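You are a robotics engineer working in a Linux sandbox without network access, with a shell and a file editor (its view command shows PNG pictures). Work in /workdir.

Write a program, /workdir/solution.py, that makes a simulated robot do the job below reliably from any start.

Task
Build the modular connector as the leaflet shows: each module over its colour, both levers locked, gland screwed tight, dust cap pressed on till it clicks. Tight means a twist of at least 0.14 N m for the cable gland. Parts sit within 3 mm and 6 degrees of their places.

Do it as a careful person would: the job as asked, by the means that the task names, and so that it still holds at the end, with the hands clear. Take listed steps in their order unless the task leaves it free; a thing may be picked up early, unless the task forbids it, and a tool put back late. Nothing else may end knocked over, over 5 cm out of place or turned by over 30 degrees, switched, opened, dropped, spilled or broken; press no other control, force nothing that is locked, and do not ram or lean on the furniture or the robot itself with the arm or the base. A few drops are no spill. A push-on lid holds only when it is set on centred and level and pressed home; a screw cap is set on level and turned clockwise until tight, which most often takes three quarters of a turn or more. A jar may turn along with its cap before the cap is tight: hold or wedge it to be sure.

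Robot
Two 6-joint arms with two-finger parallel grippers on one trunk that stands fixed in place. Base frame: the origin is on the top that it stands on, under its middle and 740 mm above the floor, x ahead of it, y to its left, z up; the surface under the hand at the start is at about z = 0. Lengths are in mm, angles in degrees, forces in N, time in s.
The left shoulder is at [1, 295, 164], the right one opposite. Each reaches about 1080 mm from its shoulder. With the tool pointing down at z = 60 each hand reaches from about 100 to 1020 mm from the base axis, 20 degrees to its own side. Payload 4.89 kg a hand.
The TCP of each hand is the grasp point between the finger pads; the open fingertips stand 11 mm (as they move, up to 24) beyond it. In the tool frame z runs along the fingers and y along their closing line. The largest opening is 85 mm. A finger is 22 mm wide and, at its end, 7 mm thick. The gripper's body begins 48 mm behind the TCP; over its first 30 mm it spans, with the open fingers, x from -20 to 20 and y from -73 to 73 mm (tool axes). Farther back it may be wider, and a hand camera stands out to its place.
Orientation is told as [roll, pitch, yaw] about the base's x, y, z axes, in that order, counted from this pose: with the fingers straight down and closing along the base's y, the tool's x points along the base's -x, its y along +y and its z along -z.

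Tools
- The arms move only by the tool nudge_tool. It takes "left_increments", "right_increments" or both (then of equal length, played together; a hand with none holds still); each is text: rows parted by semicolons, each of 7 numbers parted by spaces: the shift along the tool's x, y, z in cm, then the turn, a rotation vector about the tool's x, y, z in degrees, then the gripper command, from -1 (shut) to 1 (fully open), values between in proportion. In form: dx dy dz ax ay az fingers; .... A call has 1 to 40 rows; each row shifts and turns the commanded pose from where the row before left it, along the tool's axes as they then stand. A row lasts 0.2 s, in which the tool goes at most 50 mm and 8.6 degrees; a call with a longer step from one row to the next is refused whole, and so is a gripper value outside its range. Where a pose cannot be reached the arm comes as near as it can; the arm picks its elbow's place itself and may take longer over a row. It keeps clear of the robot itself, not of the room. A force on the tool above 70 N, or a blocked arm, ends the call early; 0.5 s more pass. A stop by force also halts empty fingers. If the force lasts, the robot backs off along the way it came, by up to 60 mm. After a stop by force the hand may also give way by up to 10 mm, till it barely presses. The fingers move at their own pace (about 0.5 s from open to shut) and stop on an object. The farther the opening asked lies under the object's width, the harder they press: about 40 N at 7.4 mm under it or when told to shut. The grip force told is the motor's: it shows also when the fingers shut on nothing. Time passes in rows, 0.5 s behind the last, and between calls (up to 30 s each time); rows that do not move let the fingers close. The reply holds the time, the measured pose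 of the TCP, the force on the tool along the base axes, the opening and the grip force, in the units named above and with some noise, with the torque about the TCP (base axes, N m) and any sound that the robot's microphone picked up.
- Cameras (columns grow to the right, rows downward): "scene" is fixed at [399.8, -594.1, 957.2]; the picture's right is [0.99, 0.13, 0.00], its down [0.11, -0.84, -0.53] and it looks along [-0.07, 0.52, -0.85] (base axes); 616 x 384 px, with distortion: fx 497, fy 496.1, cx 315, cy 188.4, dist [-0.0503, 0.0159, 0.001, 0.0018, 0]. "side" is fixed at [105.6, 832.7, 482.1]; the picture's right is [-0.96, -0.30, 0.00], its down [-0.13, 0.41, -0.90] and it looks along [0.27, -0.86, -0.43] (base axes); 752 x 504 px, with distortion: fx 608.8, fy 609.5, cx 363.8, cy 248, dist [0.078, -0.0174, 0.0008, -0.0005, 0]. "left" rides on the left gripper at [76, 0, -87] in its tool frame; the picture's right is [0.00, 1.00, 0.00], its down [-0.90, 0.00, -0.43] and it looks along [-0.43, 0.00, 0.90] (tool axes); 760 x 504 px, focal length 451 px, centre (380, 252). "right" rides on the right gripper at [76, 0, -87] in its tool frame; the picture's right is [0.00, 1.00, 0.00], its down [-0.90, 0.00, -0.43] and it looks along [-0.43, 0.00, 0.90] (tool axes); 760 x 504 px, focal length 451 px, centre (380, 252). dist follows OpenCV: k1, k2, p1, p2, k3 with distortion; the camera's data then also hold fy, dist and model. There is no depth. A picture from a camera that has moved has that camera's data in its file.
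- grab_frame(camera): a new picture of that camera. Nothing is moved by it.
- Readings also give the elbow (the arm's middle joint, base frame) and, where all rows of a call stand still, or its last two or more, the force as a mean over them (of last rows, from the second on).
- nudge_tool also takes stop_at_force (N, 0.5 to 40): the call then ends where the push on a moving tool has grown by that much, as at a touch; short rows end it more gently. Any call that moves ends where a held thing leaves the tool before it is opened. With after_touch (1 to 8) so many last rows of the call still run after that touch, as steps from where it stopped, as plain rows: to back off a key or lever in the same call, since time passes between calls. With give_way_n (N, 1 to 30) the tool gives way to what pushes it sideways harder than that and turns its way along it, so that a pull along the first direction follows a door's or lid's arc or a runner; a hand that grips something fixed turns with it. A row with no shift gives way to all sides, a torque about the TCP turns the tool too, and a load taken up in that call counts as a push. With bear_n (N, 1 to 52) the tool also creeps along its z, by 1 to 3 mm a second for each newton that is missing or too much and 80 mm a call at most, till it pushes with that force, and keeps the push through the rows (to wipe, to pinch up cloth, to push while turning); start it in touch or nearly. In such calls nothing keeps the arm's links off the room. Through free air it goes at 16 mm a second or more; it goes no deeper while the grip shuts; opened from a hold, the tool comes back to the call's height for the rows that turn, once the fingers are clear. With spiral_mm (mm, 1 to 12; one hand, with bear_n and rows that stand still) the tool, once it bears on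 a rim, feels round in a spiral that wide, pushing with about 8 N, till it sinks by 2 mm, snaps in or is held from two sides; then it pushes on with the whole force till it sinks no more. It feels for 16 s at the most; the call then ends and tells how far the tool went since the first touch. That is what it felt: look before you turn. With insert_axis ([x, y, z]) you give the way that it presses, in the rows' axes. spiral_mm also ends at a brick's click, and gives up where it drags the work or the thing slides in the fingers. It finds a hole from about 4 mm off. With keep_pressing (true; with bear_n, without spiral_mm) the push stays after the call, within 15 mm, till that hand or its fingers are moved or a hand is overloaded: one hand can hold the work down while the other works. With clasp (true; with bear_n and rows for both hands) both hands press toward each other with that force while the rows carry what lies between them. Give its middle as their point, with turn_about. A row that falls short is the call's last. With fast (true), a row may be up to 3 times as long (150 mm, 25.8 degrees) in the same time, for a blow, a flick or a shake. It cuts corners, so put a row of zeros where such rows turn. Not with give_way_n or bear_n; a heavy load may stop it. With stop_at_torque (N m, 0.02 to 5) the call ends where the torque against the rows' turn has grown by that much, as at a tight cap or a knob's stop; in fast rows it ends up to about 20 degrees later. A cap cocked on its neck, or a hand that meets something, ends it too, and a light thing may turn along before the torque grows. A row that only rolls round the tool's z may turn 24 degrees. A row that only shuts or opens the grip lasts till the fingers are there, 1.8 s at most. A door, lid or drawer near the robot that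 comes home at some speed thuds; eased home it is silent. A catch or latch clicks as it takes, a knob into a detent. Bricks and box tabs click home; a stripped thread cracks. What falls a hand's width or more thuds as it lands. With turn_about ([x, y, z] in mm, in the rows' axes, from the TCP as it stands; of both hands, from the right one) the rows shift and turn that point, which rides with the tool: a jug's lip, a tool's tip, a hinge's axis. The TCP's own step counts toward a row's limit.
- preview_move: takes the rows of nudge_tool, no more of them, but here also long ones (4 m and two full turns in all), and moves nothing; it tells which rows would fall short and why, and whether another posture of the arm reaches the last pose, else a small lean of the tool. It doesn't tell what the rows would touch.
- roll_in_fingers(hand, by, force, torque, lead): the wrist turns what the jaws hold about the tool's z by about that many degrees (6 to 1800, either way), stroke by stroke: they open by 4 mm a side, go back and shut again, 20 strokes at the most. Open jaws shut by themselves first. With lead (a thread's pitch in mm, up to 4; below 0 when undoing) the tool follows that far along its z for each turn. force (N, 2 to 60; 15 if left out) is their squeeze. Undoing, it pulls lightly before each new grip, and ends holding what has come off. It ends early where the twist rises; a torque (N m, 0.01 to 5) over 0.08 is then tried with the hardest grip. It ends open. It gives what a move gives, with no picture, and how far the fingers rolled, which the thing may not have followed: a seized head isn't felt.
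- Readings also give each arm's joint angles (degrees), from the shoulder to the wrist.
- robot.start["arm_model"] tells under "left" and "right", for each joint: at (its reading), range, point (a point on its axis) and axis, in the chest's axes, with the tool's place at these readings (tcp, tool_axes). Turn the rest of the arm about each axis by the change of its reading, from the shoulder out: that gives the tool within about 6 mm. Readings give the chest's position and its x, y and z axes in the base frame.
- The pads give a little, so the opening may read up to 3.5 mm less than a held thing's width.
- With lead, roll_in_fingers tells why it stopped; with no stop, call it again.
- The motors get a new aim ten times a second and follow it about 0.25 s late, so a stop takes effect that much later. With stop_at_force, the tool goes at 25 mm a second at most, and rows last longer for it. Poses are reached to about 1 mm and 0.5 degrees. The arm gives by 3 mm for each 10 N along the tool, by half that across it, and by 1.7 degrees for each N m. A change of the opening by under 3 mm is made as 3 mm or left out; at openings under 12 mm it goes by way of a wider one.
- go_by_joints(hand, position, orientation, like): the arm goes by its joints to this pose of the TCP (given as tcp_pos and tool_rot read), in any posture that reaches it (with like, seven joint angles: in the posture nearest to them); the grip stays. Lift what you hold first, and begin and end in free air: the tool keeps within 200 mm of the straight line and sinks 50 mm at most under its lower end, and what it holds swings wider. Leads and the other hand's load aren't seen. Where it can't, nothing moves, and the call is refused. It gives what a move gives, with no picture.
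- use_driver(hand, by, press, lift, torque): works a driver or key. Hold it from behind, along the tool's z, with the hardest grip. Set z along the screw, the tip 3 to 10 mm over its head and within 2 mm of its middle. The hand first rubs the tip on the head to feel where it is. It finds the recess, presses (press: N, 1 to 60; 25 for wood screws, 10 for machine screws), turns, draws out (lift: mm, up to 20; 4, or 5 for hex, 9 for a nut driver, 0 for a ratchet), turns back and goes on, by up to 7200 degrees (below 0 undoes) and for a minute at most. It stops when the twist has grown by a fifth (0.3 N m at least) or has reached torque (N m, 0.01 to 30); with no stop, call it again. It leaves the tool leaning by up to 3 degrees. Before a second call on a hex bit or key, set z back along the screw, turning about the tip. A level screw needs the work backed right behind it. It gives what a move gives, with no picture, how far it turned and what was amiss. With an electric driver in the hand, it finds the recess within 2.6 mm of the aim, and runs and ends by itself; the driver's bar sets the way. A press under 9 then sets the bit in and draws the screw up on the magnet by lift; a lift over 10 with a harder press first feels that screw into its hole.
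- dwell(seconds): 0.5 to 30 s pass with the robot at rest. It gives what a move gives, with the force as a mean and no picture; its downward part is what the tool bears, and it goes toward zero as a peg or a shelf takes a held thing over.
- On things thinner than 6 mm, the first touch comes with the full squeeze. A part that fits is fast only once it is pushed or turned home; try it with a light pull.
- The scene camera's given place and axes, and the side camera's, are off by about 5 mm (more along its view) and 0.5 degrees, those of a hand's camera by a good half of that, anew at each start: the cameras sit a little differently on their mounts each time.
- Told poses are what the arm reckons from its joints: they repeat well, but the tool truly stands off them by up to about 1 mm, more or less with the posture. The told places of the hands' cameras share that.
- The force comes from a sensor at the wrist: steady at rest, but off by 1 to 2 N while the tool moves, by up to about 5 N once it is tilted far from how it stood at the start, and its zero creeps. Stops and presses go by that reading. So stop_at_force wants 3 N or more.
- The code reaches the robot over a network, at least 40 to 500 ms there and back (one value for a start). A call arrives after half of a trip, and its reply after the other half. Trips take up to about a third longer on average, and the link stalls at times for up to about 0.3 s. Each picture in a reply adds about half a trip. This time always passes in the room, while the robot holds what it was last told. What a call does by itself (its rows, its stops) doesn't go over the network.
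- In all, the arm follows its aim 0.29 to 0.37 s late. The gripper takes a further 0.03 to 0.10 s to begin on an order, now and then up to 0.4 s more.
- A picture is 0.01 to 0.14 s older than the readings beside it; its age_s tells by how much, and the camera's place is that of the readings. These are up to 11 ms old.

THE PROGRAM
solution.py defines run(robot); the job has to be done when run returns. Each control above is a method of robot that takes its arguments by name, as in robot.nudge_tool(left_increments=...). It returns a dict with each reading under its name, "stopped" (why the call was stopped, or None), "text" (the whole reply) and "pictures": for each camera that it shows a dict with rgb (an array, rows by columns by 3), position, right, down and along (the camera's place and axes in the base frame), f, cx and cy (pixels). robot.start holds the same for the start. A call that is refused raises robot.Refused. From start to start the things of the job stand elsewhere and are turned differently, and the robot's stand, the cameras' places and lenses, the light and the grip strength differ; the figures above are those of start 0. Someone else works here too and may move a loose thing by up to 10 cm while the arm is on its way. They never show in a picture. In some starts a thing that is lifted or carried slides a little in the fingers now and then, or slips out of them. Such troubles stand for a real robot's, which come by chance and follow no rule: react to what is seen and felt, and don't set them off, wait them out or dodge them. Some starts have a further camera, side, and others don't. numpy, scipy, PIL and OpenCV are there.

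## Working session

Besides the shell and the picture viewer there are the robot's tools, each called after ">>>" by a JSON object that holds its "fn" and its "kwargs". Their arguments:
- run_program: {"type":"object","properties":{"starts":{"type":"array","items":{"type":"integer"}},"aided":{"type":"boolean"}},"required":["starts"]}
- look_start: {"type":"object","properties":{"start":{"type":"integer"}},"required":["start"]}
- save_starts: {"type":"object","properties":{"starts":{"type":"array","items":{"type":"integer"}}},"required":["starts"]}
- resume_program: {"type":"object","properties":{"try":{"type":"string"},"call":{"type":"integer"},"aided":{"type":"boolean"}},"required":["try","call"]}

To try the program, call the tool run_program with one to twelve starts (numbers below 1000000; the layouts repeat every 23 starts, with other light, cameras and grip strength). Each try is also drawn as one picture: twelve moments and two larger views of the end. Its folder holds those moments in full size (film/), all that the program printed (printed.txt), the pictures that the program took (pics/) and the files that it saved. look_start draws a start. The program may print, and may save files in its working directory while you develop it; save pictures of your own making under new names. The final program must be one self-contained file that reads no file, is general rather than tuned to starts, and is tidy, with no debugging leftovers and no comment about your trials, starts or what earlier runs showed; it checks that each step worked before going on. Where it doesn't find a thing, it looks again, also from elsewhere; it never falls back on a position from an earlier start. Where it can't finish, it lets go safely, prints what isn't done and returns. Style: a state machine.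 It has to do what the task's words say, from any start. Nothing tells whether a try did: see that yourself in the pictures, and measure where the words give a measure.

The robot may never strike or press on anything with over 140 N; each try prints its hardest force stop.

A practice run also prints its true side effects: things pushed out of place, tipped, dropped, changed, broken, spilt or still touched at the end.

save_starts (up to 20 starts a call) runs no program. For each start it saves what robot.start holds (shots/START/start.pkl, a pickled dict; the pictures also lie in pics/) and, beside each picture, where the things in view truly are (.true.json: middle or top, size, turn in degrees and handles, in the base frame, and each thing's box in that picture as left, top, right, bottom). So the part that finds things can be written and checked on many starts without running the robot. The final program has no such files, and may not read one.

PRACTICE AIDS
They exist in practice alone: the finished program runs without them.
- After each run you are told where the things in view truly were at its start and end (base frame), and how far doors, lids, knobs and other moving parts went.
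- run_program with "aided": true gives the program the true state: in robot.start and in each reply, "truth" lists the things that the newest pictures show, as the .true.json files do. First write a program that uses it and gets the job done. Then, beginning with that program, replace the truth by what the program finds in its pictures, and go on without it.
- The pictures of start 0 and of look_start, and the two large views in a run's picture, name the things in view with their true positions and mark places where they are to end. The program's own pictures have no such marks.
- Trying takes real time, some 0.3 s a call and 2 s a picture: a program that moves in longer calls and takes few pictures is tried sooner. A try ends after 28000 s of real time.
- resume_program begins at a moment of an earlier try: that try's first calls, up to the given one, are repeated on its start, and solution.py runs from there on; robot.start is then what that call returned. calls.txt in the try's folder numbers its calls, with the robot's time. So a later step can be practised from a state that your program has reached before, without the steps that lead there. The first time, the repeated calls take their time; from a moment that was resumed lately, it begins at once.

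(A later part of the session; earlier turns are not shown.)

```bash
cd /workdir && ls && wc -l src/*.py dev/*.py && cat mk.sh && cat src/a_geometry.py src/b_vision.py
```

```text
dev
mk.sh
pics
runs
shots
solution.py
src
start0
tmp
    68 src/a_geometry.py
   307 src/b_vision.py
   115 src/c_parts.py
   169 src/d_hand.py
   585 src/e_job.py
    23 dev/e1.py
    17 dev/e10.py
    14 dev/e11.py
    19 dev/e12.py
    17 dev/e13.py
    28 dev/e14.py
    10 dev/e15.py
    24 dev/e2.py
    36 dev/e3.py
    34 dev/e4.py
    20 dev/e5.py
    19 dev/e6.py
    47 dev/e7.py
    12 dev/e8.py
    21 dev/e9.py
    38 dev/gather1.py
    69 dev/hook.py
    50 dev/lib0.py
    81 dev/lib1.py
    59 dev/vis0.py
    79 dev/vis1.py
    57 dev/vis2.py
    11 dev/x1.py
    14 dev/x2.py
    22 dev/x3.py
  2065 total
cat src/[a-e]_*.py > solution.py; [ "$1" = final ] || cat dev/hook.py >> solution.py; python3 -m pyflakes solution.py 2>/dev/null; python3 -c "import solution" && wc -l solution.py
"""Builds the modular connector with two arms, guided by the hand cameras.

Lengths are in mm, angles in degrees, forces in N. A pose is a 4 x 4 matrix in the base frame.
A part's own frame lies in the middle of its foot, with z up.
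"""
from copy import copy
from dataclasses import dataclass
from enum import Enum, auto
from itertools import product

import cv2
import numpy as np
from scipy.ndimage import gaussian_filter1d
from scipy.optimize import linear_sum_assignment
from scipy.spatial.transform import Rotation

# ---------------------------------------------------------------- geometry

inv = np.linalg.inv
norm = np.linalg.norm
DOWN = np.diag([-1.0, 1.0, -1.0, 1.0])


def pose(x=0.0, y=0.0, z=0.0, rx=0.0, ry=0.0, rz=0.0):
    """A shift, and turns about the fixed x, y and z axes in that order."""
    matrix = np.eye(4)
    matrix[:3, :3] = Rotation.from_euler("xyz", [rx, ry, rz], degrees=True).as_matrix()
    matrix[:3, 3] = x, y, z
    return matrix


def carry(matrix, points):
    return np.asarray(points) @ matrix[:3, :3].T + matrix[:3, 3]


def wrap(angle, period=360.0):
    return (angle + period / 2) % period - period / 2


def yaw_of(matrix):
    return np.degrees(np.arctan2(-matrix[0, 1], matrix[1, 1]))


def rotvec(matrix):
    return Rotation.from_matrix(matrix[:3, :3]).as_rotvec(degrees=True)


def at_height(matrix, z):
    return pose(z=z - matrix[2, 3]) @ matrix


def tool(x, y, z, yaw=0.0, lean=0.0):
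    """Fingers down; a positive lean takes the wrist to the camera's side."""
    return pose(x, y, z, rz=yaw) @ DOWN @ pose(ry=-lean)


def fingertip(opening):
    """How far the fingertips stand beyond the TCP."""
    return float(np.interp(opening, [11, 17, 30, 43, 64, 85], [23.8, 24, 23.2, 21.7, 17.6, 10.4]))


def with_yaw(matrix, yaw):
    return pose(*matrix[:3, 3], rz=yaw)


def around(matrix, radius):
    x, y = matrix[:2, 3]
    return x - radius, x + radius, y - radius, y + radius


def box(length, width, bottom, top, x=0.0, y=0.0):
    """A box, as the matrix that maps the cube from -1 to 1 onto it."""
    return pose(x, y, (bottom + top) / 2) @ np.diag([length / 2, width / 2, (top - bottom) / 2, 1])


def gripper_boxes(opening):
    """Pads, links and body in the tool's frame."""
    tip, pad = fingertip(opening), opening / 2
    boxes = [box(44, 150, -90, -46)]
    for side in (-1, 1):
        boxes += [box(23, 8, tip - 39, tip + 0.5, y=side * (pad + 4)),
                  box(23, 15, tip - 39, tip - 19, y=side * (pad + 7.5)),
                  box(39, 32, -50, tip - 35, y=side * (pad + 18))]
    return np.array(boxes)


def hidden(points, boxes):
    """Which points lie behind one of the boxes, as seen from the origin."""
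    into = inv(boxes)
    eye = into[:, None, :3, 3]
    ray = points @ into[:, :3, :3].transpose(0, 2, 1) + 1e-9
    near, far = (-1 - eye) / ray, (1 - eye) / ray
    enter, leave = np.minimum(near, far).max(2), np.maximum(near, far).min(2)
    return ((enter < leave) & (leave > 0) & (enter < 1 - 2 / norm(points, axis=1))).any(0)


# ---------------------------------------------------------------- seeing

CAMERA = pose(76, 0, -87, -25.52, 0, 90)
CUBE = np.array(list(product((-1, 1), repeat=3)), float)
NOTHING = np.zeros((0, 4, 4))
LEVEL = (10, 10, 0, 0, 0, 10)
GRID = 1.5

# How the colour changes outward across an edge.
ANY = np.zeros(3)
REDDER = np.array([1.0, 0, 0])
GREENER = np.array([0, 1.0, 0])
BRIGHTER = np.ones(3) / 3 ** 0.5
LESS_RED = np.array([-1, 1, 0]) / 2 ** 0.5

# An edge is a row: point, outward direction, colour change, the side it is seen from (0: any) and its group.
POINT, OUTWARD, CHANGE, SIDE, GROUP = slice(0, 3), slice(3, 6), slice(6, 9), 9, 10


def outline(length, width, z, change, x=0.0, corner=3.0, spacing=4.0, side=0):
    rows = []
    for sign in (-1, 1):
        for along in np.linspace(corner - length / 2, length / 2 - corner, round(length / spacing)):
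            rows.append([x + along, sign * width / 2, z, 0, sign, 0, *change, side, 0])
        for across in np.linspace(corner - width / 2, width / 2 - corner, round(width / spacing)):
            rows.append([x + sign * length / 2, across, z, sign, 0, 0, *change, side, 0])
    return np.array(rows)


def circle(diameter, z, change, x=0.0, y=0.0, count=16, side=0):
    angles = np.arange(count) * 2 * np.pi / count
    return np.array([[x + diameter / 2 * c, y + diameter / 2 * s, z, c, s, 0, *change, side, 0]
                     for c, s in zip(np.cos(angles), np.sin(angles))])


def moved(edges, matrix):
    edges = edges.copy()
    edges[:, POINT], edges[:, OUTWARD] = carry(matrix, edges[:, POINT]), edges[:, OUTWARD] @ matrix[:3, :3].T
    return edges


def grouped(*groups):
    """The edges of one group may all lie a little farther in or out, as blur and glare make them."""
    return np.vstack([np.c_[np.vstack(group)[:, :GROUP], np.full(len(np.vstack(group)), number)]
                      for number, group in enumerate(groups)])


def swollen(edges, swells):
    return edges[:, POINT] + swells[edges[:, GROUP].astype(int), None] * edges[:, OUTWARD]


def joined(*edge_sets):
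    return grouped(*([edges[edges[:, GROUP] == group]] for edges in edge_sets for group in np.unique(edges[:, GROUP])))


@dataclass(eq=False)
class Shape:
    """What a thing looks like from above."""
    edges: np.ndarray
    solids: np.ndarray
    face: np.ndarray = None
    colour: tuple = None
    round: bool = False
    swell: float = 0.3


@dataclass
class Sighting:
    """A fitted pose, the share of edges in view, the share of those that were found, and the doubt in mm."""
    pose: np.ndarray
    seen: float
    found: float
    doubt: float


class View:
    """A picture from a hand's camera."""

    def __init__(self, picture, hand):
        image = picture["rgb"].astype(np.float32)
        red, green, blue = image[::4, ::4].reshape(-1, 3).T
        mat = green[(green > red + 20) & (green > blue)]
        self.image = image * np.float32(110 / np.median(mat) if len(mat) > 1000 else 1)
        self.focal, self.centre = picture["f"], np.array([picture["cx"], picture["cy"]]) - 0.5
        self.hand, self.tool = hand, hand.pose
        self.blockers = inv(hand.mount) @ gripper_boxes(hand.width)[1:]

    @property
    def camera(self):
        return self.tool @ self.hand.mount

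    def without(self, boxes):
        """The same view, in which these boxes (base frame) hide what lies behind them."""
        view = copy(self)
        view.blockers = np.concatenate([self.blockers, inv(self.camera) @ boxes])
        return view

    def pixels(self, points):
        return points[..., :2] / np.maximum(points[..., 2:], 1) * self.focal + self.centre

    def within(self, pixels, margin=3):
        return ((pixels > margin) & (pixels < np.array(self.image.shape[1::-1]) - 1 - margin)).all(-1)

    def sample(self, pixels, image=None):
        return cv2.remap(self.image if image is None else image, pixels.astype(np.float32), None,
                         cv2.INTER_CUBIC, borderMode=cv2.BORDER_REPLICATE)

    def shows(self, points, solids=NOTHING):
        return self.within(self.pixels(points)) & ~hidden(points, np.concatenate([self.blockers, solids]))

    def colours(self, points):
        """The colours at those of the points that are in view."""
        points = carry(inv(self.camera), points)
        return self.sample(self.pixels(points)[None])[0][self.shows(points)]

    def top_view(self, grid):
        """The picture as it falls on a grid of points, and where the fingers leave it clear."""
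        clear = np.ones(self.image.shape[:2], np.float32)
        for blocker in self.blockers:
            cv2.fillConvexPoly(clear, cv2.convexHull(self.pixels(carry(blocker, CUBE)).astype(np.int32)), 0)
        pixels = self.pixels(carry(inv(self.camera), grid))
        clear = self.within(pixels) & (self.sample(pixels, cv2.erode(clear, np.ones((7, 7)))) > 0.5)
        return self.sample(pixels, cv2.GaussianBlur(self.image, None, 0.8)).clip(0), clear

    def match(self, shape, placing, swells, reach):
        """Looks across each edge in view for the nearest clear change of colour."""
        edges = moved(shape.edges, placing)
        edges[:, POINT] = swollen(edges, swells)
        facing = -(edges[:, POINT] * edges[:, OUTWARD]).sum(1)
        expected = facing * edges[:, SIDE] >= 0
        shown = expected & self.shows(edges[:, POINT], placing @ shape.solids)
        if not shown.any():
            return None
        points, outward, change = (edges[shown][:, columns] for columns in (POINT, OUTWARD, CHANGE))
        pixels = self.pixels(points)
        along = self.pixels(points + np.cross(outward, placing[:3, 2])) - pixels
        along /= norm(along, axis=1)[:, None]
        across = along[:, ::-1] * [1, -1]
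        across *= np.sign(((self.pixels(points + outward) - pixels) * across).sum(1))[:, None]

        steps = np.arange(-reach - 2, reach + 2.1, 0.5)
        lines = pixels[:, None] + steps[:, None] * across[:, None]
        profile = np.mean([self.sample(lines + aside * along[:, None]) for aside in (-1, 0, 1)], axis=0)
        slope = 2 * gaussian_filter1d(profile, 1.2, axis=1, order=1)
        slope = np.where(change.any(1)[:, None], (slope * change[:, None]).sum(2), norm(slope, axis=2))
        before, middle, after = slope[:, :-2], slope[:, 1:-1], slope[:, 2:]
        peaks = (middle >= before) & (middle > after) & (middle > 2.5) & (abs(steps[1:-1]) <= reach)
        merit = np.sqrt(middle * peaks + 0.0) * np.exp(-0.8 * (steps[1:-1] / reach) ** 2)
        best = np.arange(len(merit)), merit.argmax(1)
        bend = np.minimum(before[best] - 2 * middle[best] + after[best], -1e-6)
        offset = steps[1:-1][best[1]] + 0.25 * (before[best] - after[best]) / bend
        found = peaks[best]
        return dict(edges=shape.edges[shown][found], pixels=(pixels + offset[:, None] * across)[found],
                    across=across[found], shown=shape.edges[shown], expected=expected.sum())


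def by_direction(edges):
    """How many edges face each of the four sides."""
    return np.bincount(np.round(np.arctan2(edges[:, 4], edges[:, 3]) / (np.pi / 2)).astype(int) % 4, minlength=4)


def fit(views, shape, placing, slack, reaches=(6, 4, 2.5, 2)):
    """The numbers for which the shape, put before each camera by placing(numbers, view), meets the edges seen.

    Slack is how far each number may plausibly lie from zero. Also returns how good the fit is.
    """
    count, groups = len(slack), int(shape.edges[:, GROUP].max()) + 1
    prior = np.diag((np.r_[slack, np.full(groups, shape.swell)] + 1e-4) ** -2)
    numbers = np.zeros(count + groups)
    for reach in reaches:
        matches = [(view, view.match(shape, placing(numbers[:count], view), numbers[count:], reach)) for view in views]
        matches = [(view, match) for view, match in matches if match and len(match["edges"])]
        if not matches:
            return numbers[:count], 0.0, 0.0, np.inf

        def misses(trial):
            return np.concatenate([((view.pixels(carry(placing(trial[:count], view), swollen(match["edges"], trial[count:])))
                                     - match["pixels"]) * match["across"]).sum(1) for view, match in matches])

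        miss, step = misses(numbers), np.zeros(len(numbers))
        slopes = np.transpose([misses(numbers + 0.01 * unit) - miss for unit in np.eye(len(numbers))]) * 100
        for tolerance in np.linspace(reach, reach / 4, 8):
            weights = 1 / (1 + ((miss + slopes @ step) / tolerance) ** 2)
            normal = slopes.T * weights @ slopes + prior
            step = -np.linalg.solve(normal, slopes.T * weights @ miss + prior @ numbers)
        numbers = numbers + step
    shown, edges = (np.vstack([match[key] for _, match in matches]) for key in ("shown", "edges"))
    found, looked_for = by_direction(edges[abs(miss + slopes @ step) < 1]), by_direction(shown)
    share = (found.sum() / len(shown) + ((found + 0.5) / (looked_for + 0.5)).min()) / 2
    seen = len(shown) / sum(match["expected"] for _, match in matches)
    return numbers[:count], seen, share, float(np.sqrt(np.diag(inv(normal))[:2].max()))


def sight(views, shape, guess, slack=LEVEL, reaches=(6, 4, 2.5, 2)):
    """Fits a thing near the guess; slack is its freedom along and about its own axes."""
    numbers, *quality = fit(views, shape, lambda numbers, view: inv(view.camera) @ guess @ pose(*numbers), slack, reaches)
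    return Sighting(guess @ pose(*numbers), *quality)


def calibrate(hand, views, shape, guess):
    """Corrects the camera's place on the hand from several views of one thing."""
    mount = hand.mount

    def placing(numbers, view):
        return inv(view.tool @ mount @ pose(*numbers[3:])) @ guess @ pose(*numbers[:2], rz=numbers[2])

    numbers, *quality = fit(views, shape, placing, [10, 10, 10, 3, 3, 5, 0.3, 0.3, 0.3], (14, 10, 6, 4, 2.5, 2))
    hand.mount, hand.calibrated = mount @ pose(*numbers[3:]), True
    return Sighting(guess @ pose(*numbers[:2], rz=numbers[2]), *quality)


def likeness(colours, colour):
    """From 0 to 1; glare may wash a colour out and shade may darken it."""
    colours, colour = np.asarray(colours) + 20.0, np.asarray(colour) + 20.0
    tint, own = colours / colours.sum(-1, keepdims=True) - 1 / 3, colour / colour.sum() - 1 / 3
    strength = np.clip(tint @ own / (own @ own + 1e-6), 0.55, 1.35)
    off_tint = norm(tint - strength[..., None] * own, axis=-1) / 0.055
    off_light = np.log(colours.sum(-1) / colour.sum()) / 0.5
    return np.exp(-(off_tint ** 2 + off_light ** 2) / 2)


def candidates(views, shape, area, foot, heading):
    """Poses in the area (x from, x to, y from, y to) where edge directions and colour are most like the shape's."""
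    height = shape.face[0, 2]
    xs, ys = np.arange(*area[:2], GRID), np.arange(*area[2:], GRID)
    grid = np.stack(np.meshgrid(xs, ys, [foot + height], indexing="ij"), -1)[:, :, 0]
    maps, cover = 0, 0
    for view in views:
        image, clear = view.top_view(grid)
        by_x, by_y = np.gradient(np.log(image + 20), axis=(0, 1))
        energy = (by_x ** 2 + by_y ** 2).sum(2) + 0.01
        layers = (by_x ** 2 - by_y ** 2).sum(2) / energy, 2 * (by_x * by_y).sum(2) / energy, likeness(image, shape.colour)
        maps, cover = maps + np.array(layers) * clear, cover + clear
    maps = [cv2.GaussianBlur(layer, None, 0.7) for layer in np.float32(maps / np.maximum(cover, 1))]

    edges = shape.edges[abs(shape.edges[:, 2] - height) < 5]
    radius = int(norm(edges[:, :2], axis=1).max() / GRID) + 2

    def correlate(layer, points, weights):
        kernel = np.zeros((2 * radius + 1,) * 2, np.float32)
        np.add.at(kernel, tuple(np.round(points[:, :2] / GRID).astype(int).T + radius), weights / len(points))
        return cv2.filter2D(layer, -1, kernel, borderType=cv2.BORDER_CONSTANT)

    best, best_yaw = np.zeros(grid.shape[:2]), np.zeros(grid.shape[:2])
    for yaw in [0] if shape.round else heading + np.arange(-90, 90, 150 / radius):
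        turned = moved(edges, pose(rz=yaw))
        nx, ny = turned[:, OUTWARD][:, :2].T
        lines = correlate(maps[0], turned, nx ** 2 - ny ** 2) + correlate(maps[1], turned, 2 * nx * ny)
        score = lines * (correlate(maps[2], carry(pose(rz=yaw), shape.face), 1) + 0.05)
        best_yaw[score > best] = yaw
        best = np.maximum(best, score)
    poses = []
    for _ in range(5):
        row, column = np.unravel_index(best.argmax(), best.shape)
        poses.append(pose(xs[row], ys[column], foot, rz=best_yaw[row, column]))
        best[max(row - 4, 0):row + 5, max(column - 4, 0):column + 5] = -1
    return poses


def recognise(views, shape, guess):
    """Fits the shape near the guess; the merit, from 0 to 1, is how well edges and colour agree."""
    merits, poses = [], []
    for view in views:
        if view.shows(carry(inv(view.camera) @ guess, shape.face)).mean() > 0.5:
            sighting = sight([view], shape, guess, LEVEL if view.hand.calibrated else (10, 10, 5, 0, 0, 10))
            colours = view.colours(carry(sighting.pose, shape.face))
            if len(colours) and sighting.seen > 0.6:
                merits.append(sighting.found * np.median(likeness(colours, shape.colour)) ** 0.5 * min(1, sighting.seen + 0.2))
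                poses.append(at_height(sighting.pose, guess[2, 3]))
    return ((max(merits) + np.mean(merits)) / 2, poses[np.argmax(merits)]) if merits else (0.0, guess)


def find(views, shape, area, foot, heading):
    """The places in the area that may show the shape, best first, each with its merit.

    Of the two ways round in which a thing looks alike, each is the one nearer to the heading.
    """
    finds = [recognise(views, shape, guess) for guess in candidates(views, shape, area, foot, heading)]
    return sorted(finds, key=lambda item: -item[0])
```

```bash
cd /workdir && cat src/c_parts.py src/d_hand.py
```

```text
# ---------------------------------------------------------------- the parts

PITCH = 17.4
SLOTS = [(number - 2.5) * PITCH for number in range(6)]
GUIDE = 59.3


def spots(xs, ys, z):
    return np.array(list(product(xs, ys, [z])), float)


def module_shape(columns, rows, bore, colour):
    """A module with its grid of contacts."""
    xs = (np.arange(columns) - (columns - 1) / 2) * 14.4 / columns
    ys = (np.arange(rows) - (rows - 1) / 2) * 35.2 / rows
    contacts = [circle(bore, 35.3, BRIGHTER, x, y, max(4, 24 // (columns * rows) // 2 * 2)) for x, y in product(xs, ys)]
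    face = [spot for spot in spots(np.linspace(-6.5, 6.5, 5), np.linspace(-17, 17, 13), 35)
            if min(np.hypot(spot[0] - x, spot[1] - y) for x, y in product(xs, ys)) > bore * 0.8 + 1]
    return Shape(grouped([outline(16.3, 38.1, 34.7, ANY, corner=2, spacing=2.5)], contacts),
                 np.array([box(16, 38, 0, 34.5)]), np.array(face), colour)


MODULES = {
    "black": module_shape(1, 2, 5.9, (35, 35, 33)),
    "orange": module_shape(1, 3, 4.5, (220, 116, 24)),
    "blue": module_shape(1, 2, 4.7, (27, 97, 179)),
    "white": module_shape(3, 6, 2.0, (205, 205, 197)),
    "yellow": module_shape(2, 4, 3.3, (219, 177, 19)),
    "green": module_shape(1, 1, 7.1, (32, 158, 60)),
}

RIM = Shape(outline(141, 50, 33.85, -REDDER, corner=6, spacing=3), np.array([box(140, 49, 0, 33.5)]))
BASE = Shape(grouped([RIM.edges], [outline(133, 42, 33, REDDER, corner=4)]),
             RIM.solids, spots(np.linspace(-60, 60, 13), (-23, 23), 34), (137, 140, 140))

FRAME = Shape(grouped([outline(130, 38.95, 26, -REDDER)],
                      [outline(15.9, 35.45, 26, REDDER, x, corner=2.5, spacing=5) for x in SLOTS],
                      [circle(8.05, 26, REDDER, x) for x in (-GUIDE, GUIDE)]),
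              np.array([box(129, 38, 0, 25.5)]), spots((-62, -56, 56, 62), (-15, -9, 9, 15), 26), (135, 136, 138))

HOLDER = Shape(grouped([outline(70.1, 26.1, 22.6, ANY, corner=4)], [outline(103.9, 31.8, 4.7, -REDDER, corner=4)]),
               np.array([box(69, 25, 0, 22)]), spots((-31, -8, 0, 8, 31), (-9, 0, 9), 22.3), (219, 211, 191))

BUSH = Shape(grouped([circle(5.4, 37.25, REDDER, count=20)], [circle(10.1, 37.25, ANY, count=20)]),
             np.array([box(10, 10, 0, 36.5)]), circle(8, 37, ANY)[:, POINT], (183, 145, 58), round=True)

GASKET = Shape(grouped([outline(140.9, 49.9, 5.6, GREENER, corner=5, side=-1), outline(140.9, 49.9, 0.9, GREENER, corner=5, side=1)],
                       [outline(133.5, 42.4, 5.6, -GREENER, side=1), outline(133.5, 42.4, 0.9, -GREENER, side=-1)]),
               NOTHING, spots(np.linspace(-60, 60, 13), (-23, 23), 4), (19, 18, 18))

HOOD = Shape(grouped([outline(141.3, 50.2, 54, -REDDER, corner=6)], [outline(132.3, 41.1, 58, ANY, corner=4, spacing=8)],
                     [circle(25.55, 57.6, REDDER, count=24)]),
             np.array([box(140, 49, 0, 53)]), spots((-60, -45, -30, 30, 45, 60), (-14, 0, 14), 57.7), (111, 114, 113))

GLAND = Shape(circle(13.8, 47, BRIGHTER, count=32),
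              np.array([box(24, 24, 0, 34.5), box(15, 15, 34, 46)]), spots((-3, 0, 3), (-3, 0, 3), 47), (16, 15, 14), round=True, swell=1)

CAP = Shape(grouped([circle(23.8, 14, LESS_RED, count=40, side=-1), circle(23.6, 0.3, LESS_RED, count=40, side=1)]),
            np.array([box(16, 16, 0, 14)]), spots((-6, 0, 6), (-6, 0, 6), 14.5), (208, 32, 38), round=True)

PIN = Shape(circle(10.9, 26, ANY, count=24), np.array([box(10, 10, 0, 25.5), box(5, 5, 25, 45)]),
            circle(8.5, 26, ANY)[:, POINT], (190, 190, 190), round=True)

ROLLER = 57.0
LEVER_OPEN, LEVER_LOCKED = -6.0, 46.0


def roller(end, angle):
    """The middle of a lever's roller on the base."""
    return end * (45 + 50 * np.cos(np.radians(angle))), 0, 18 + 50 * np.sin(np.radians(angle))


@dataclass(eq=False)
class Part:
    """A thing to be fitted: where it goes on the base, and how it is gripped."""
    name: str
    shape: Shape
    seat: np.ndarray
    width: float             # between the jaws
    opening: float           # of the jaws as they come down
    tips: float              # height of the fingertips over its foot
    hover: float             # height over its seat from which it goes straight down
    entry: float             # height over its seat at which it would stick if it were off
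    arm: str = "right"
    turns: tuple = (180, 0)  # of the tool against the part
    aside: float = 0.0       # of the grip along the part
    squeeze: float = 0.0     # the opening asked to hold it
    foot: float = 0.0        # height of what it waits on
    pose: np.ndarray = None  # where it was last seen

    @property
    def long(self):
        return self.shape in (FRAME, GASKET, HOOD)

    def grasp(self, turn, lean=0.0, width=None):
        tips = self.tips + 11 * abs(np.sin(np.radians(lean)))
        return tool(self.aside, 0, tips, turn, lean) @ pose(z=-fingertip(width or self.width))


def parts_in_order(colours):
    """The leaflet's parts, with the modules in the order of the colours on the base."""
    any_turn = (-90, -45, 0, -135, 45, 180, 90, 135)
    return [
        Part("module frame", FRAME, pose(z=24), 40.6, 56, 13, 24, 10),
        Part("guide pin", PIN, pose(-GUIDE, 0, 33), 10.9, 28, 17.5, 32, 17, foot=6),
        Part("guide bush", BUSH, pose(GUIDE, 0, 33), 10.9, 28, 17.5, 32, 17, foot=6),
        *(Part(f"{colour} module", MODULES[colour], pose(x, 0, 30), 38.1, 52, 21.5, 40, 19, "left", (0, 180), aside=4)
          for colour, x in zip(colours, SLOTS)),
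        Part("gasket", GASKET, pose(z=34), 50, 62, -5, 54, 36, squeeze=37, foot=8),
        Part("hood", HOOD, pose(z=40), 50, 68, 30, 50, 10),
        Part("cable gland", GLAND, pose(z=94), 28.2, 50, 18, 18, 4, "left", any_turn),
        Part("dust cap", CAP, pose(z=128), 24, 45, 2.5, 20, 8, "left", any_turn),
    ]


# ---------------------------------------------------------------- the arms

GIVE = 0.35  # mm by which the arm yields to each newton


class Setback(Exception):
    """A step did not work out and has to be taken up anew."""


class Hand:
    """One arm with its gripper and camera. Moves are planned from the measured pose."""

    def __init__(self, robot, readings, name):
        self.robot, self.readings, self.name = robot, readings, name
        self.side = 1 if name == "left" else -1
        self.opening = 85.0
        self.mount = CAMERA
        self.calibrated = self.parked = self.holding = False
        self.heard = ""
        self.random = np.random.default_rng(0)

    def read(self, key):
        return np.array(self.readings[f"{self.name}_{key}"], float)

    @property
    def pose(self):
        return pose(*self.read("tcp_pos"), *self.read("tool_rot")) @ DOWN

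    @property
    def width(self):
        return float(self.read("gripper_width"))

    @property
    def fingers(self):
        return np.clip((self.opening - 42.7) / 42.5, -1, 1)

    @property
    def twist(self):
        return float(self.read("wrist_torque")[2])

    def look(self):
        return View(self.robot.grab_frame(camera=self.name)["pictures"][self.name], self)

    def wrist_yaw(self, target):
        """The tool's yaw, unwrapped to the turn that the last joint allows there, and that joint's angle."""
        x, y, _ = carry(target, [0, 0, -242])
        ahead, across = x - 60, 420 - self.side * y
        swing = np.degrees(np.arctan2(across, ahead) - np.arcsin(min(1, 133 / np.hypot(ahead, across))))
        joint = wrap(yaw_of(target) + self.side * swing)
        return joint - self.side * swing, joint

    def rows(self, way, step, turn, start=None):
        here = self.pose if start is None else start
        rows = []
        for goal in way:
            spin = self.wrist_yaw(goal)[0] - self.wrist_yaw(here)[0]
            rest = rotvec(inv(pose(rz=spin) @ here) @ goal)
            shift = goal[:3, 3] - here[:3, 3]
            count = int(np.ceil(max(norm(shift) / step, (abs(spin) + norm(rest)) / turn, 1)))
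            first = here
            for share in np.arange(1, count + 1) / count:
                there = pose(rz=share * spin) @ first
                there[:3, :3] = there[:3, :3] @ Rotation.from_rotvec(share * rest, degrees=True).as_matrix()
                there[:3, 3] = first[:3, 3] + share * shift
                change = inv(here) @ there
                rows.append([*change[:3, 3] / 10, *rotvec(change), self.fingers])
                here = there
        return rows

    def as_text(self, rows):
        return {f"{self.name}_increments": ";".join(" ".join(f"{v:.4f}" for v in row) for row in rows)}

    def send(self, rows, **options):
        """Plays rows and returns the last reply; 'short' in it says that the arm could not follow."""
        for first in range(0, len(rows), 40):
            reply = self.robot.nudge_tool(**self.as_text(rows[first:first + 40]), **options)
            self.readings.update(reply)
            self.heard += str(reply.get("heard", ""))
            if self.holding and "left the tool" in (reply["stopped"] or ""):
                self.holding = False
                raise Setback("it slipped out of the fingers")
            reply["short"] = any("out of reach" in key for key in reply)
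            if reply["stopped"] or reply["short"]:
                break
        return reply

    def go(self, *way, step=45, turn=8.4, start=None, **options):
        return self.send(self.rows(way, step, turn, start), **options)

    def reaches(self, *way):
        rows = self.rows(way, 120, 40)
        return len(rows) <= 40 and "every row is in reach" in self.robot.preview_move(**self.as_text(rows))["text"]

    def grip(self, opening):
        self.opening = opening
        return self.go(self.pose, self.pose)

    def route(self, goal, height, *then):
        """A way up, across at that height and down to the goal, from which the arm also reaches the further poses."""
        here = self.pose
        up, over = (at_height(end, max(height, end[2, 3])) for end in (here, goal))
        halfway = (self.wrist_yaw(here)[0] + self.wrist_yaw(goal)[0]) / 2
        hub = tool(350, (here[1, 3] + goal[1, 3]) / 3, height + 30, halfway)
        for way in ([up, over, goal], [up, hub, over, goal]):
            if self.reaches(*way, *then):
                return way
        return None

    def travel(self, goal, height):
        way = self.route(goal, height)
        if way is None:
            raise Setback(f"the {self.name} arm finds no way")
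        reply = self.go(*way)
        if reply["stopped"] or norm(self.pose[:3, 3] - goal[:3, 3]) > 15:
            raise Setback(f"the {self.name} arm was stopped on its way")

    def settle(self, goal, points, within=0.25):
        """Comes at the goal from changing sides till the given points of the tool stand right over their places."""
        command, misses = self.pose, []
        aim = goal
        for attempt in range(12):
            x, y = self.random.uniform(2, 3.5, 2) * self.random.choice([-1, 1], 2)
            rx, ry = self.random.normal(0, 0.5, 2)
            rz = self.random.uniform(1, 2) * self.random.choice([-1, 1])
            reply = self.go(aim @ pose(x, y, -3, rx, ry, rz), aim, start=command)
            if reply["stopped"] or reply["short"]:
                raise Setback(f"the {self.name} arm cannot settle")
            if norm((carry(self.pose, points) - carry(goal, points))[:, :2], axis=1).max() < within + 0.025 * attempt:
                break
            command = aim
            miss = inv(aim) @ self.pose
            misses.append([*miss[:3, 3], *rotvec(miss)])
            aim = goal @ inv(pose(*np.sum(misses, axis=0) / (len(misses) + 0.5)))

    def lower(self, depth, force=5, step=3):
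        """Straight down till that depth or a touch."""
        return self.go(pose(z=-depth) @ self.pose, step=step, stop_at_force=force)

    def lift(self, height, step=25):
        return self.go(pose(z=height) @ self.pose, step=step)

    def press(self, force, rows=3, turn=0.0, **options):
        """Bears along the fingers with that force, and turns clockwise by so much in each row."""
        return self.send([[0, 0, 0, 0, 0, turn, self.fingers]] * rows + [[0] * 6 + [self.fingers]] * 3, bear_n=force, **options)

    def ease(self):
        """Takes the spring out of an arm that presses down."""
        self.lift(max(self.read("ft_force")[2], 0) * GIVE)

    def let_go(self, opening):
        self.holding = False
        self.grip(opening)
        self.go(self.pose @ pose(z=-45), step=15)

    def stand_by(self, height):
        """To the arm's own side of the bench."""
        waiting = tool(350, self.side * 230, 260, -self.side * 20)
        if self.parked:
            self.go(tool(400, self.side * 200, 520, -self.side * 10), waiting)
        else:
            self.travel(waiting, height)
        self.parked = False

    def park(self):
        """High and drawn in, which frees the whole bench for the other arm."""
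        self.go(tool(400, self.side * 200, 520, -self.side * 10), tool(227, self.side * 106, 620, -self.side * 40))
        self.parked = True
```

```bash
cd /workdir && sed -n 1,330p src/e_job.py
```

```text
# ---------------------------------------------------------------- the job

BENCH = (130, 560, -500, 500)
SURVEY_PLACES = ((420, -250), (290, -250), (290, 0), (420, 0), (420, 250), (290, 250))
HEADING = -47
CONVINCING, FAIR = 0.55, 0.45
ATTEMPTS = 3
SETBACKS = 6
TIGHT = 0.24


class State(Enum):
    START = auto()
    STUDY_BASE = auto()
    FIND_PARTS = auto()
    NEXT = auto()
    LOCATE = auto()
    FETCH = auto()
    GRASP = auto()
    AIM = auto()
    FIND_BASE = auto()
    INSERT = auto()
    RELEASE = auto()
    VERIFY = auto()
    LOCK_LEVER = auto()
    TIGHTEN = auto()
    PRESS_CAP = auto()
    INSPECT = auto()
    RECOVER = auto()
    GIVE_UP = auto()
    DONE = auto()


class Job:
    """Each state is the method of its name and returns the next state. A Setback leads to RECOVER."""

    def __init__(self, robot):
        self.robot = robot
        readings = dict(robot.start)
        self.left, self.right = Hand(robot, readings, "left"), Hand(robot, readings, "right")
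        self.hand = self.right
        self.base = self.holder = self.gasket_rest = None
        self.heading = HEADING
        self.parts, self.seated, self.locked = [], [], []
        self.part = self.view = self.hold = self.hold_as_seen = None
        self.overview = []
        self.attempts = self.setbacks = 0
        self.trouble = ""

    def run(self):
        state = State.START
        while state is not State.DONE:
            try:
                state = getattr(self, state.name.lower())()
            except (Setback, self.robot.Refused) as setback:
                self.trouble = str(setback)
                state = State.DONE if state is State.GIVE_UP else State.RECOVER

    # ------------------------------------------------------------ what is known of the bench

    def has(self, shape):
        return any(part.shape is shape for part in self.seated)

    def assembly_solids(self):
        return np.concatenate([RIM.solids] + [part.seat @ part.shape.solids for part in self.seated])

    def assembly(self):
        """The base with what is on it, known by the edges that show best from above."""
        marks, face, colour = [RIM.edges], BASE.face, BASE.colour
        for part in self.seated:
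            edges = moved(part.shape.edges, part.seat)
            if part.shape in (FRAME, HOOD):
                marks, face, colour = [edges], carry(part.seat, part.shape.face), part.shape.colour
            elif part.shape in MODULES.values():
                marks.append(edges[edges[:, GROUP] == 1])
            elif part.shape is GLAND:
                marks.append(edges)
        return Shape(joined(*marks), self.assembly_solids(), face, colour)

    def obstacles(self, apart_from):
        boxes = [self.base @ box(200, 64, 0, 34)[None], self.base @ self.assembly_solids()]
        boxes += [part.pose @ part.shape.solids for part in self.parts
                  if part not in self.seated and part is not apart_from and part.pose is not None]
        if self.holder is not None and apart_from.shape not in (PIN, BUSH):
            boxes.append(self.holder @ box(104, 32, 0, 23)[None])
        if self.gasket_rest is not None and apart_from.shape is not GASKET:
            boxes.append(self.gasket_rest @ box(162, 52, -8, 6)[None])
        return np.concatenate(boxes)

    def clear(self, part, place, opening):
        """Whether the open gripper at that place keeps off the table and the other things."""
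        lattice = np.array(list(product(np.linspace(-1, 1, 5), repeat=3)))
        points = np.vstack([carry(piece, lattice) for piece in place @ gripper_boxes(opening + 2)])
        return points[:, 2].min() > 0 and not any((abs(carry(into, points)) < 1).all(1).any()
                                                  for into in inv(self.obstacles(part)))

    @property
    def height(self):
        """At this height the tool carries any part over everything on the bench."""
        return max([75] + [carry(solid, CUBE)[:, 2].max() for solid in self.assembly_solids()]) + 75

    # ------------------------------------------------------------ looking

    def other(self, hand):
        return self.left if hand is self.right else self.right

    def use(self, hand):
        other = self.other(hand)
        if not other.parked:
            other.stand_by(self.height)
            if hand.parked:
                hand.stand_by(self.height)
            other.park()
        self.hand = hand

    def survey(self, shift=(0, 0)):
        self.overview = []
        for x, y in SURVEY_PLACES[::-self.hand.side]:
            place = tool(x + shift[0], y + shift[1], 270, 0, -20)
            if self.hand.route(place, 235):
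                self.hand.travel(place, 235)
                self.overview.append(self.hand.look())

    def spot(self, views, shape, area, foot=0.0):
        merit, place = find(views, shape, area, foot, self.heading)[0]
        return place if merit > CONVINCING else None

    def seek(self, look_for):
        """Surveys the bench, from changing places, till look_for finds something in the views."""
        for shift in ((0, 0), (-40, 70), (40, -70)):
            self.survey(shift)
            place = look_for(self.overview, BENCH)
            if place is not None:
                return place
        raise Setback("it is nowhere to be seen")

    def spot_base(self, views, area):
        return self.spot(views, self.assembly() if self.seated else BASE, area)

    def spot_holder(self, views, area):
        """The holder, with its x toward the bush."""
        holder = self.spot(views, HOLDER, area)
        if holder is None:
            return None
        return max((holder, holder @ pose(rz=180)), key=lambda way: recognise(views, BUSH, way @ pose(20, 0, 6))[0])

    def spot_part(self, part, views, area):
        if part.shape in (PIN, BUSH):
            self.holder = self.spot_holder(views, area) if self.holder is None else self.holder
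            return None if self.holder is None else self.holder @ pose(20 if part.shape is BUSH else -20, 0, 6)
        place = self.spot(views, part.shape, area, part.foot)
        if place is not None and part.shape is GASKET:
            self.gasket_rest = place
        return with_yaw(place, 0) if place is not None and part.shape.round else place

    def sight_part(self, part, view):
        """The exact place of a waiting part, if it is where it was last seen."""
        shape = part.shape
        if shape in (PIN, BUSH):
            on_holder = inv(pose(20 if shape is BUSH else -20, 0, 6))
            shape = Shape(grouped([moved(HOLDER.edges[HOLDER.edges[:, GROUP] == 1], on_holder)],
                                  [moved(BUSH.edges, on_holder @ pose(20, 0, 6))]),
                          on_holder @ np.concatenate([HOLDER.solids, pose(20, 0, 6) @ BUSH.solids]))
        sighting = sight([view], shape, part.pose, reaches=(9, 6, 4, 2.5, 2))
        return sighting.pose if sighting.found > FAIR and sighting.seen > 0.5 else None

    def sight_base(self, view):
        """Renews the base's place; false if the view does not show it where it was."""
        sighting = max((sight([view], self.assembly(), self.base, (10, 10, 0, 0, 0, 1), reaches)
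                        for reaches in ((6, 4, 2.5, 2), (20, 14, 9, 6, 4, 2.5, 2))), key=lambda sighting: sighting.found)
        if sighting.found < FAIR or sighting.doubt > 0.4:
            return False
        self.base, self.heading = sighting.pose, yaw_of(sighting.pose)
        return True

    def learn_camera(self, hand):
        """Views of the assembly from all sides tell how the camera really sits on the hand."""
        views, turn = [], 180 * (hand is self.right)
        for x, y, z, yaw in ((0, 0, 135, turn), (0, 60, 160, turn), (0, 0, 200, 90), (0, 0, 135, 90),
                             (0, 0, 135, turn - 180), (0, 0, 135, -90)):
            place = self.base @ tool(x, y, z, yaw)
            if hand.route(place, self.height):
                hand.travel(place, self.height)
                views.append(hand.look())
        sighting = calibrate(hand, views, self.assembly(), self.base)
        if len(views) < 3 or sighting.found < 0.7:
            hand.mount, hand.calibrated = CAMERA, False
            raise Setback("the views of the base do not agree")
        self.base, self.heading = sighting.pose, yaw_of(sighting.pose)

    def read_label(self):
        """The modules' colours along the side of the base that faces the camera, if the label is there."""
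        self.hand.travel(self.base @ tool(0, -10, 110, 90, 20), self.height)
        view = self.hand.look()
        patches = [view.colours(carry(self.base, spots((x - 3, x, x + 3), [-25.2], 26))) for x in SLOTS]
        if not all(len(patch) for patch in patches):
            return None
        colours = np.array([np.median(patch, axis=0) for patch in patches]).clip(0)
        colours *= sum(MODULES["white"].colour) / colours.sum(1).max()
        agreement = np.array([likeness(colours, shape.colour) for shape in MODULES.values()]).T
        slots, choice = linear_sum_assignment(agreement, maximize=True)
        return [list(MODULES)[number] for number in choice] if np.median(agreement[slots, choice]) > 0.4 else None

    # ------------------------------------------------------------ states: getting ready

    def start(self):
        for hand in (self.left, self.right):
            hand.go(at_height(hand.pose, 400), tool(400, hand.side * 230, 400))
        self.left.park()
        return State.STUDY_BASE

    def study_base(self):
        self.base = self.seek(self.spot_base)
        self.learn_camera(self.right)
        for _ in range(2):
            colours = self.read_label()
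            if colours:
                self.parts = parts_in_order(colours)
                return State.FIND_PARTS
            self.base, self.heading = self.base @ pose(rz=180), self.heading + 180
        raise Setback("the colours on the base cannot be read")

    def find_parts(self):
        for part in self.parts:
            part.pose = self.spot_part(part, self.overview, BENCH)
        return State.NEXT

    def next(self):
        if self.has(HOOD) and len(self.locked) < 2:
            return State.LOCK_LEVER
        if len(self.seated) == len(self.parts):
            return State.INSPECT
        self.part = self.parts[len(self.seated)]
        return State.LOCATE

    def find_base(self):
        """Looks for a base that is no longer where it was."""
        self.count_attempt("the base cannot be seen well enough")
        self.hand.go(at_height(self.hand.pose, 250))
        self.base = self.seek(self.spot_base)
        self.heading = yaw_of(self.base)
        return State.AIM if self.hand.holding else State.NEXT

    def count_attempt(self, trouble):
        self.attempts += 1
        if self.attempts > ATTEMPTS:
            raise Setback(trouble)

    def step_done(self):
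        self.attempts = self.setbacks = 0
        return State.NEXT

    # ------------------------------------------------------------ states: fitting one part

    def locate(self):
        part, hand = self.part, getattr(self, self.part.arm)
        self.use(hand)
        if not hand.calibrated:
            self.learn_camera(hand)
        if part.pose is None:
            part.pose = self.seek(lambda views, area: self.spot_part(part, views, area))
        for turn in part.turns:
            place = part.pose @ part.grasp(turn)
            if self.clear(part, place, part.opening) and hand.route(at_height(place, self.height), self.height, place):
                self.hold = inv(part.grasp(turn))
                return State.GRASP
        return State.FETCH

    def take(self, width, opening):
        """Looks at the part from high and from near, and grips it as self.hold says. False if it has been moved."""
        part, hand = self.part, self.hand
        hand.opening = opening
        hand.travel(at_height(part.pose @ inv(self.hold), 150 + 15 * self.attempts), self.height)
        for near in (False, True):
            if near:
                hand.go(pose(z=40 + 10 * self.attempts) @ part.pose @ inv(self.hold), step=30)
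            view = hand.look()
            place = self.sight_part(part, view)
            if place is None:
                part.pose = self.spot_part(part, [view], around(part.pose, 140))
                return False
            part.pose = place
        place = part.pose @ inv(self.hold)
        hand.settle(pose(z=32) @ place, [[0, 0, 32]], within=0.5)
        if hand.lower(hand.pose[2, 3] - place[2, 3], force=8, step=6)["stopped"]:
            raise Setback("the fingers met something beside it")
        hand.grip(part.squeeze)
        if not part.squeeze and not -3.5 < hand.width - width < 5:
            raise Setback("the fingers missed it")
        self.hold, hand.holding = self.as_gripped(inv(hand.pose) @ part.pose), True
        return True

    def as_gripped(self, hold):
        """The jaws bring a part to their middle and turn it square to them."""
        turn = 0 if self.part.shape.round else wrap(yaw_of(DOWN @ hold), 90)
        hold = hold @ pose(rz=-turn)
        return pose(y=-carry(hold, [0, 0, self.part.tips + 5])[1]) @ hold

    def fetch(self):
        """Brings a part that cannot be gripped as its seat needs to a free place, by any grip that will do."""
        part = self.part
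        widths = {turn: part.width for turn in part.turns}
        if part.shape in MODULES.values():
            widths.update({90: 16.3, -90: 16.3})
        for lean, hand, turn in product((0, -20, 20, 35), (self.hand, self.other(self.hand)), widths):
            self.use(hand)
            grasp, opening = part.grasp(turn, lean, widths[turn]), widths[turn] + part.opening - part.width
            place = part.pose @ grasp
            if self.clear(part, place, opening) and hand.route(at_height(place, self.height), self.height, place):
                self.hold = inv(grasp)
                if self.take(widths[turn], opening):
                    hand.lift(self.height - hand.pose[2, 3])
                    self.put_down()
                return State.LOCATE
        raise Setback("no hand can get at it")

    def put_down(self):
        part, hand = self.part, self.hand
        room = norm(carry(part.shape.solids[0], CUBE)[:, :2], axis=1).max() + 35 if len(part.shape.solids) else 110
        lattice = np.array(list(product(np.linspace(-1, 1, 9), np.linspace(-1, 1, 5), [0])))
        taken = np.vstack([carry(solid, lattice) for solid in self.obstacles(part)])[:, :2]
        places = [place for place in product(range(200, 441, 20), range(-240, 241, 20)) if norm(taken - place, axis=1).min() > room]
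        for x, y in sorted(places, key=lambda place: norm(hand.pose[:2, 3] - place))[:20]:
            spot = pose(x, y, rz=0 if part.shape.round else self.heading)
            place = spot @ inv(self.hold)
            if hand.route(pose(z=15) @ place, self.height, place):
                hand.travel(pose(z=15) @ place, self.height)
                hand.lower(20)
```

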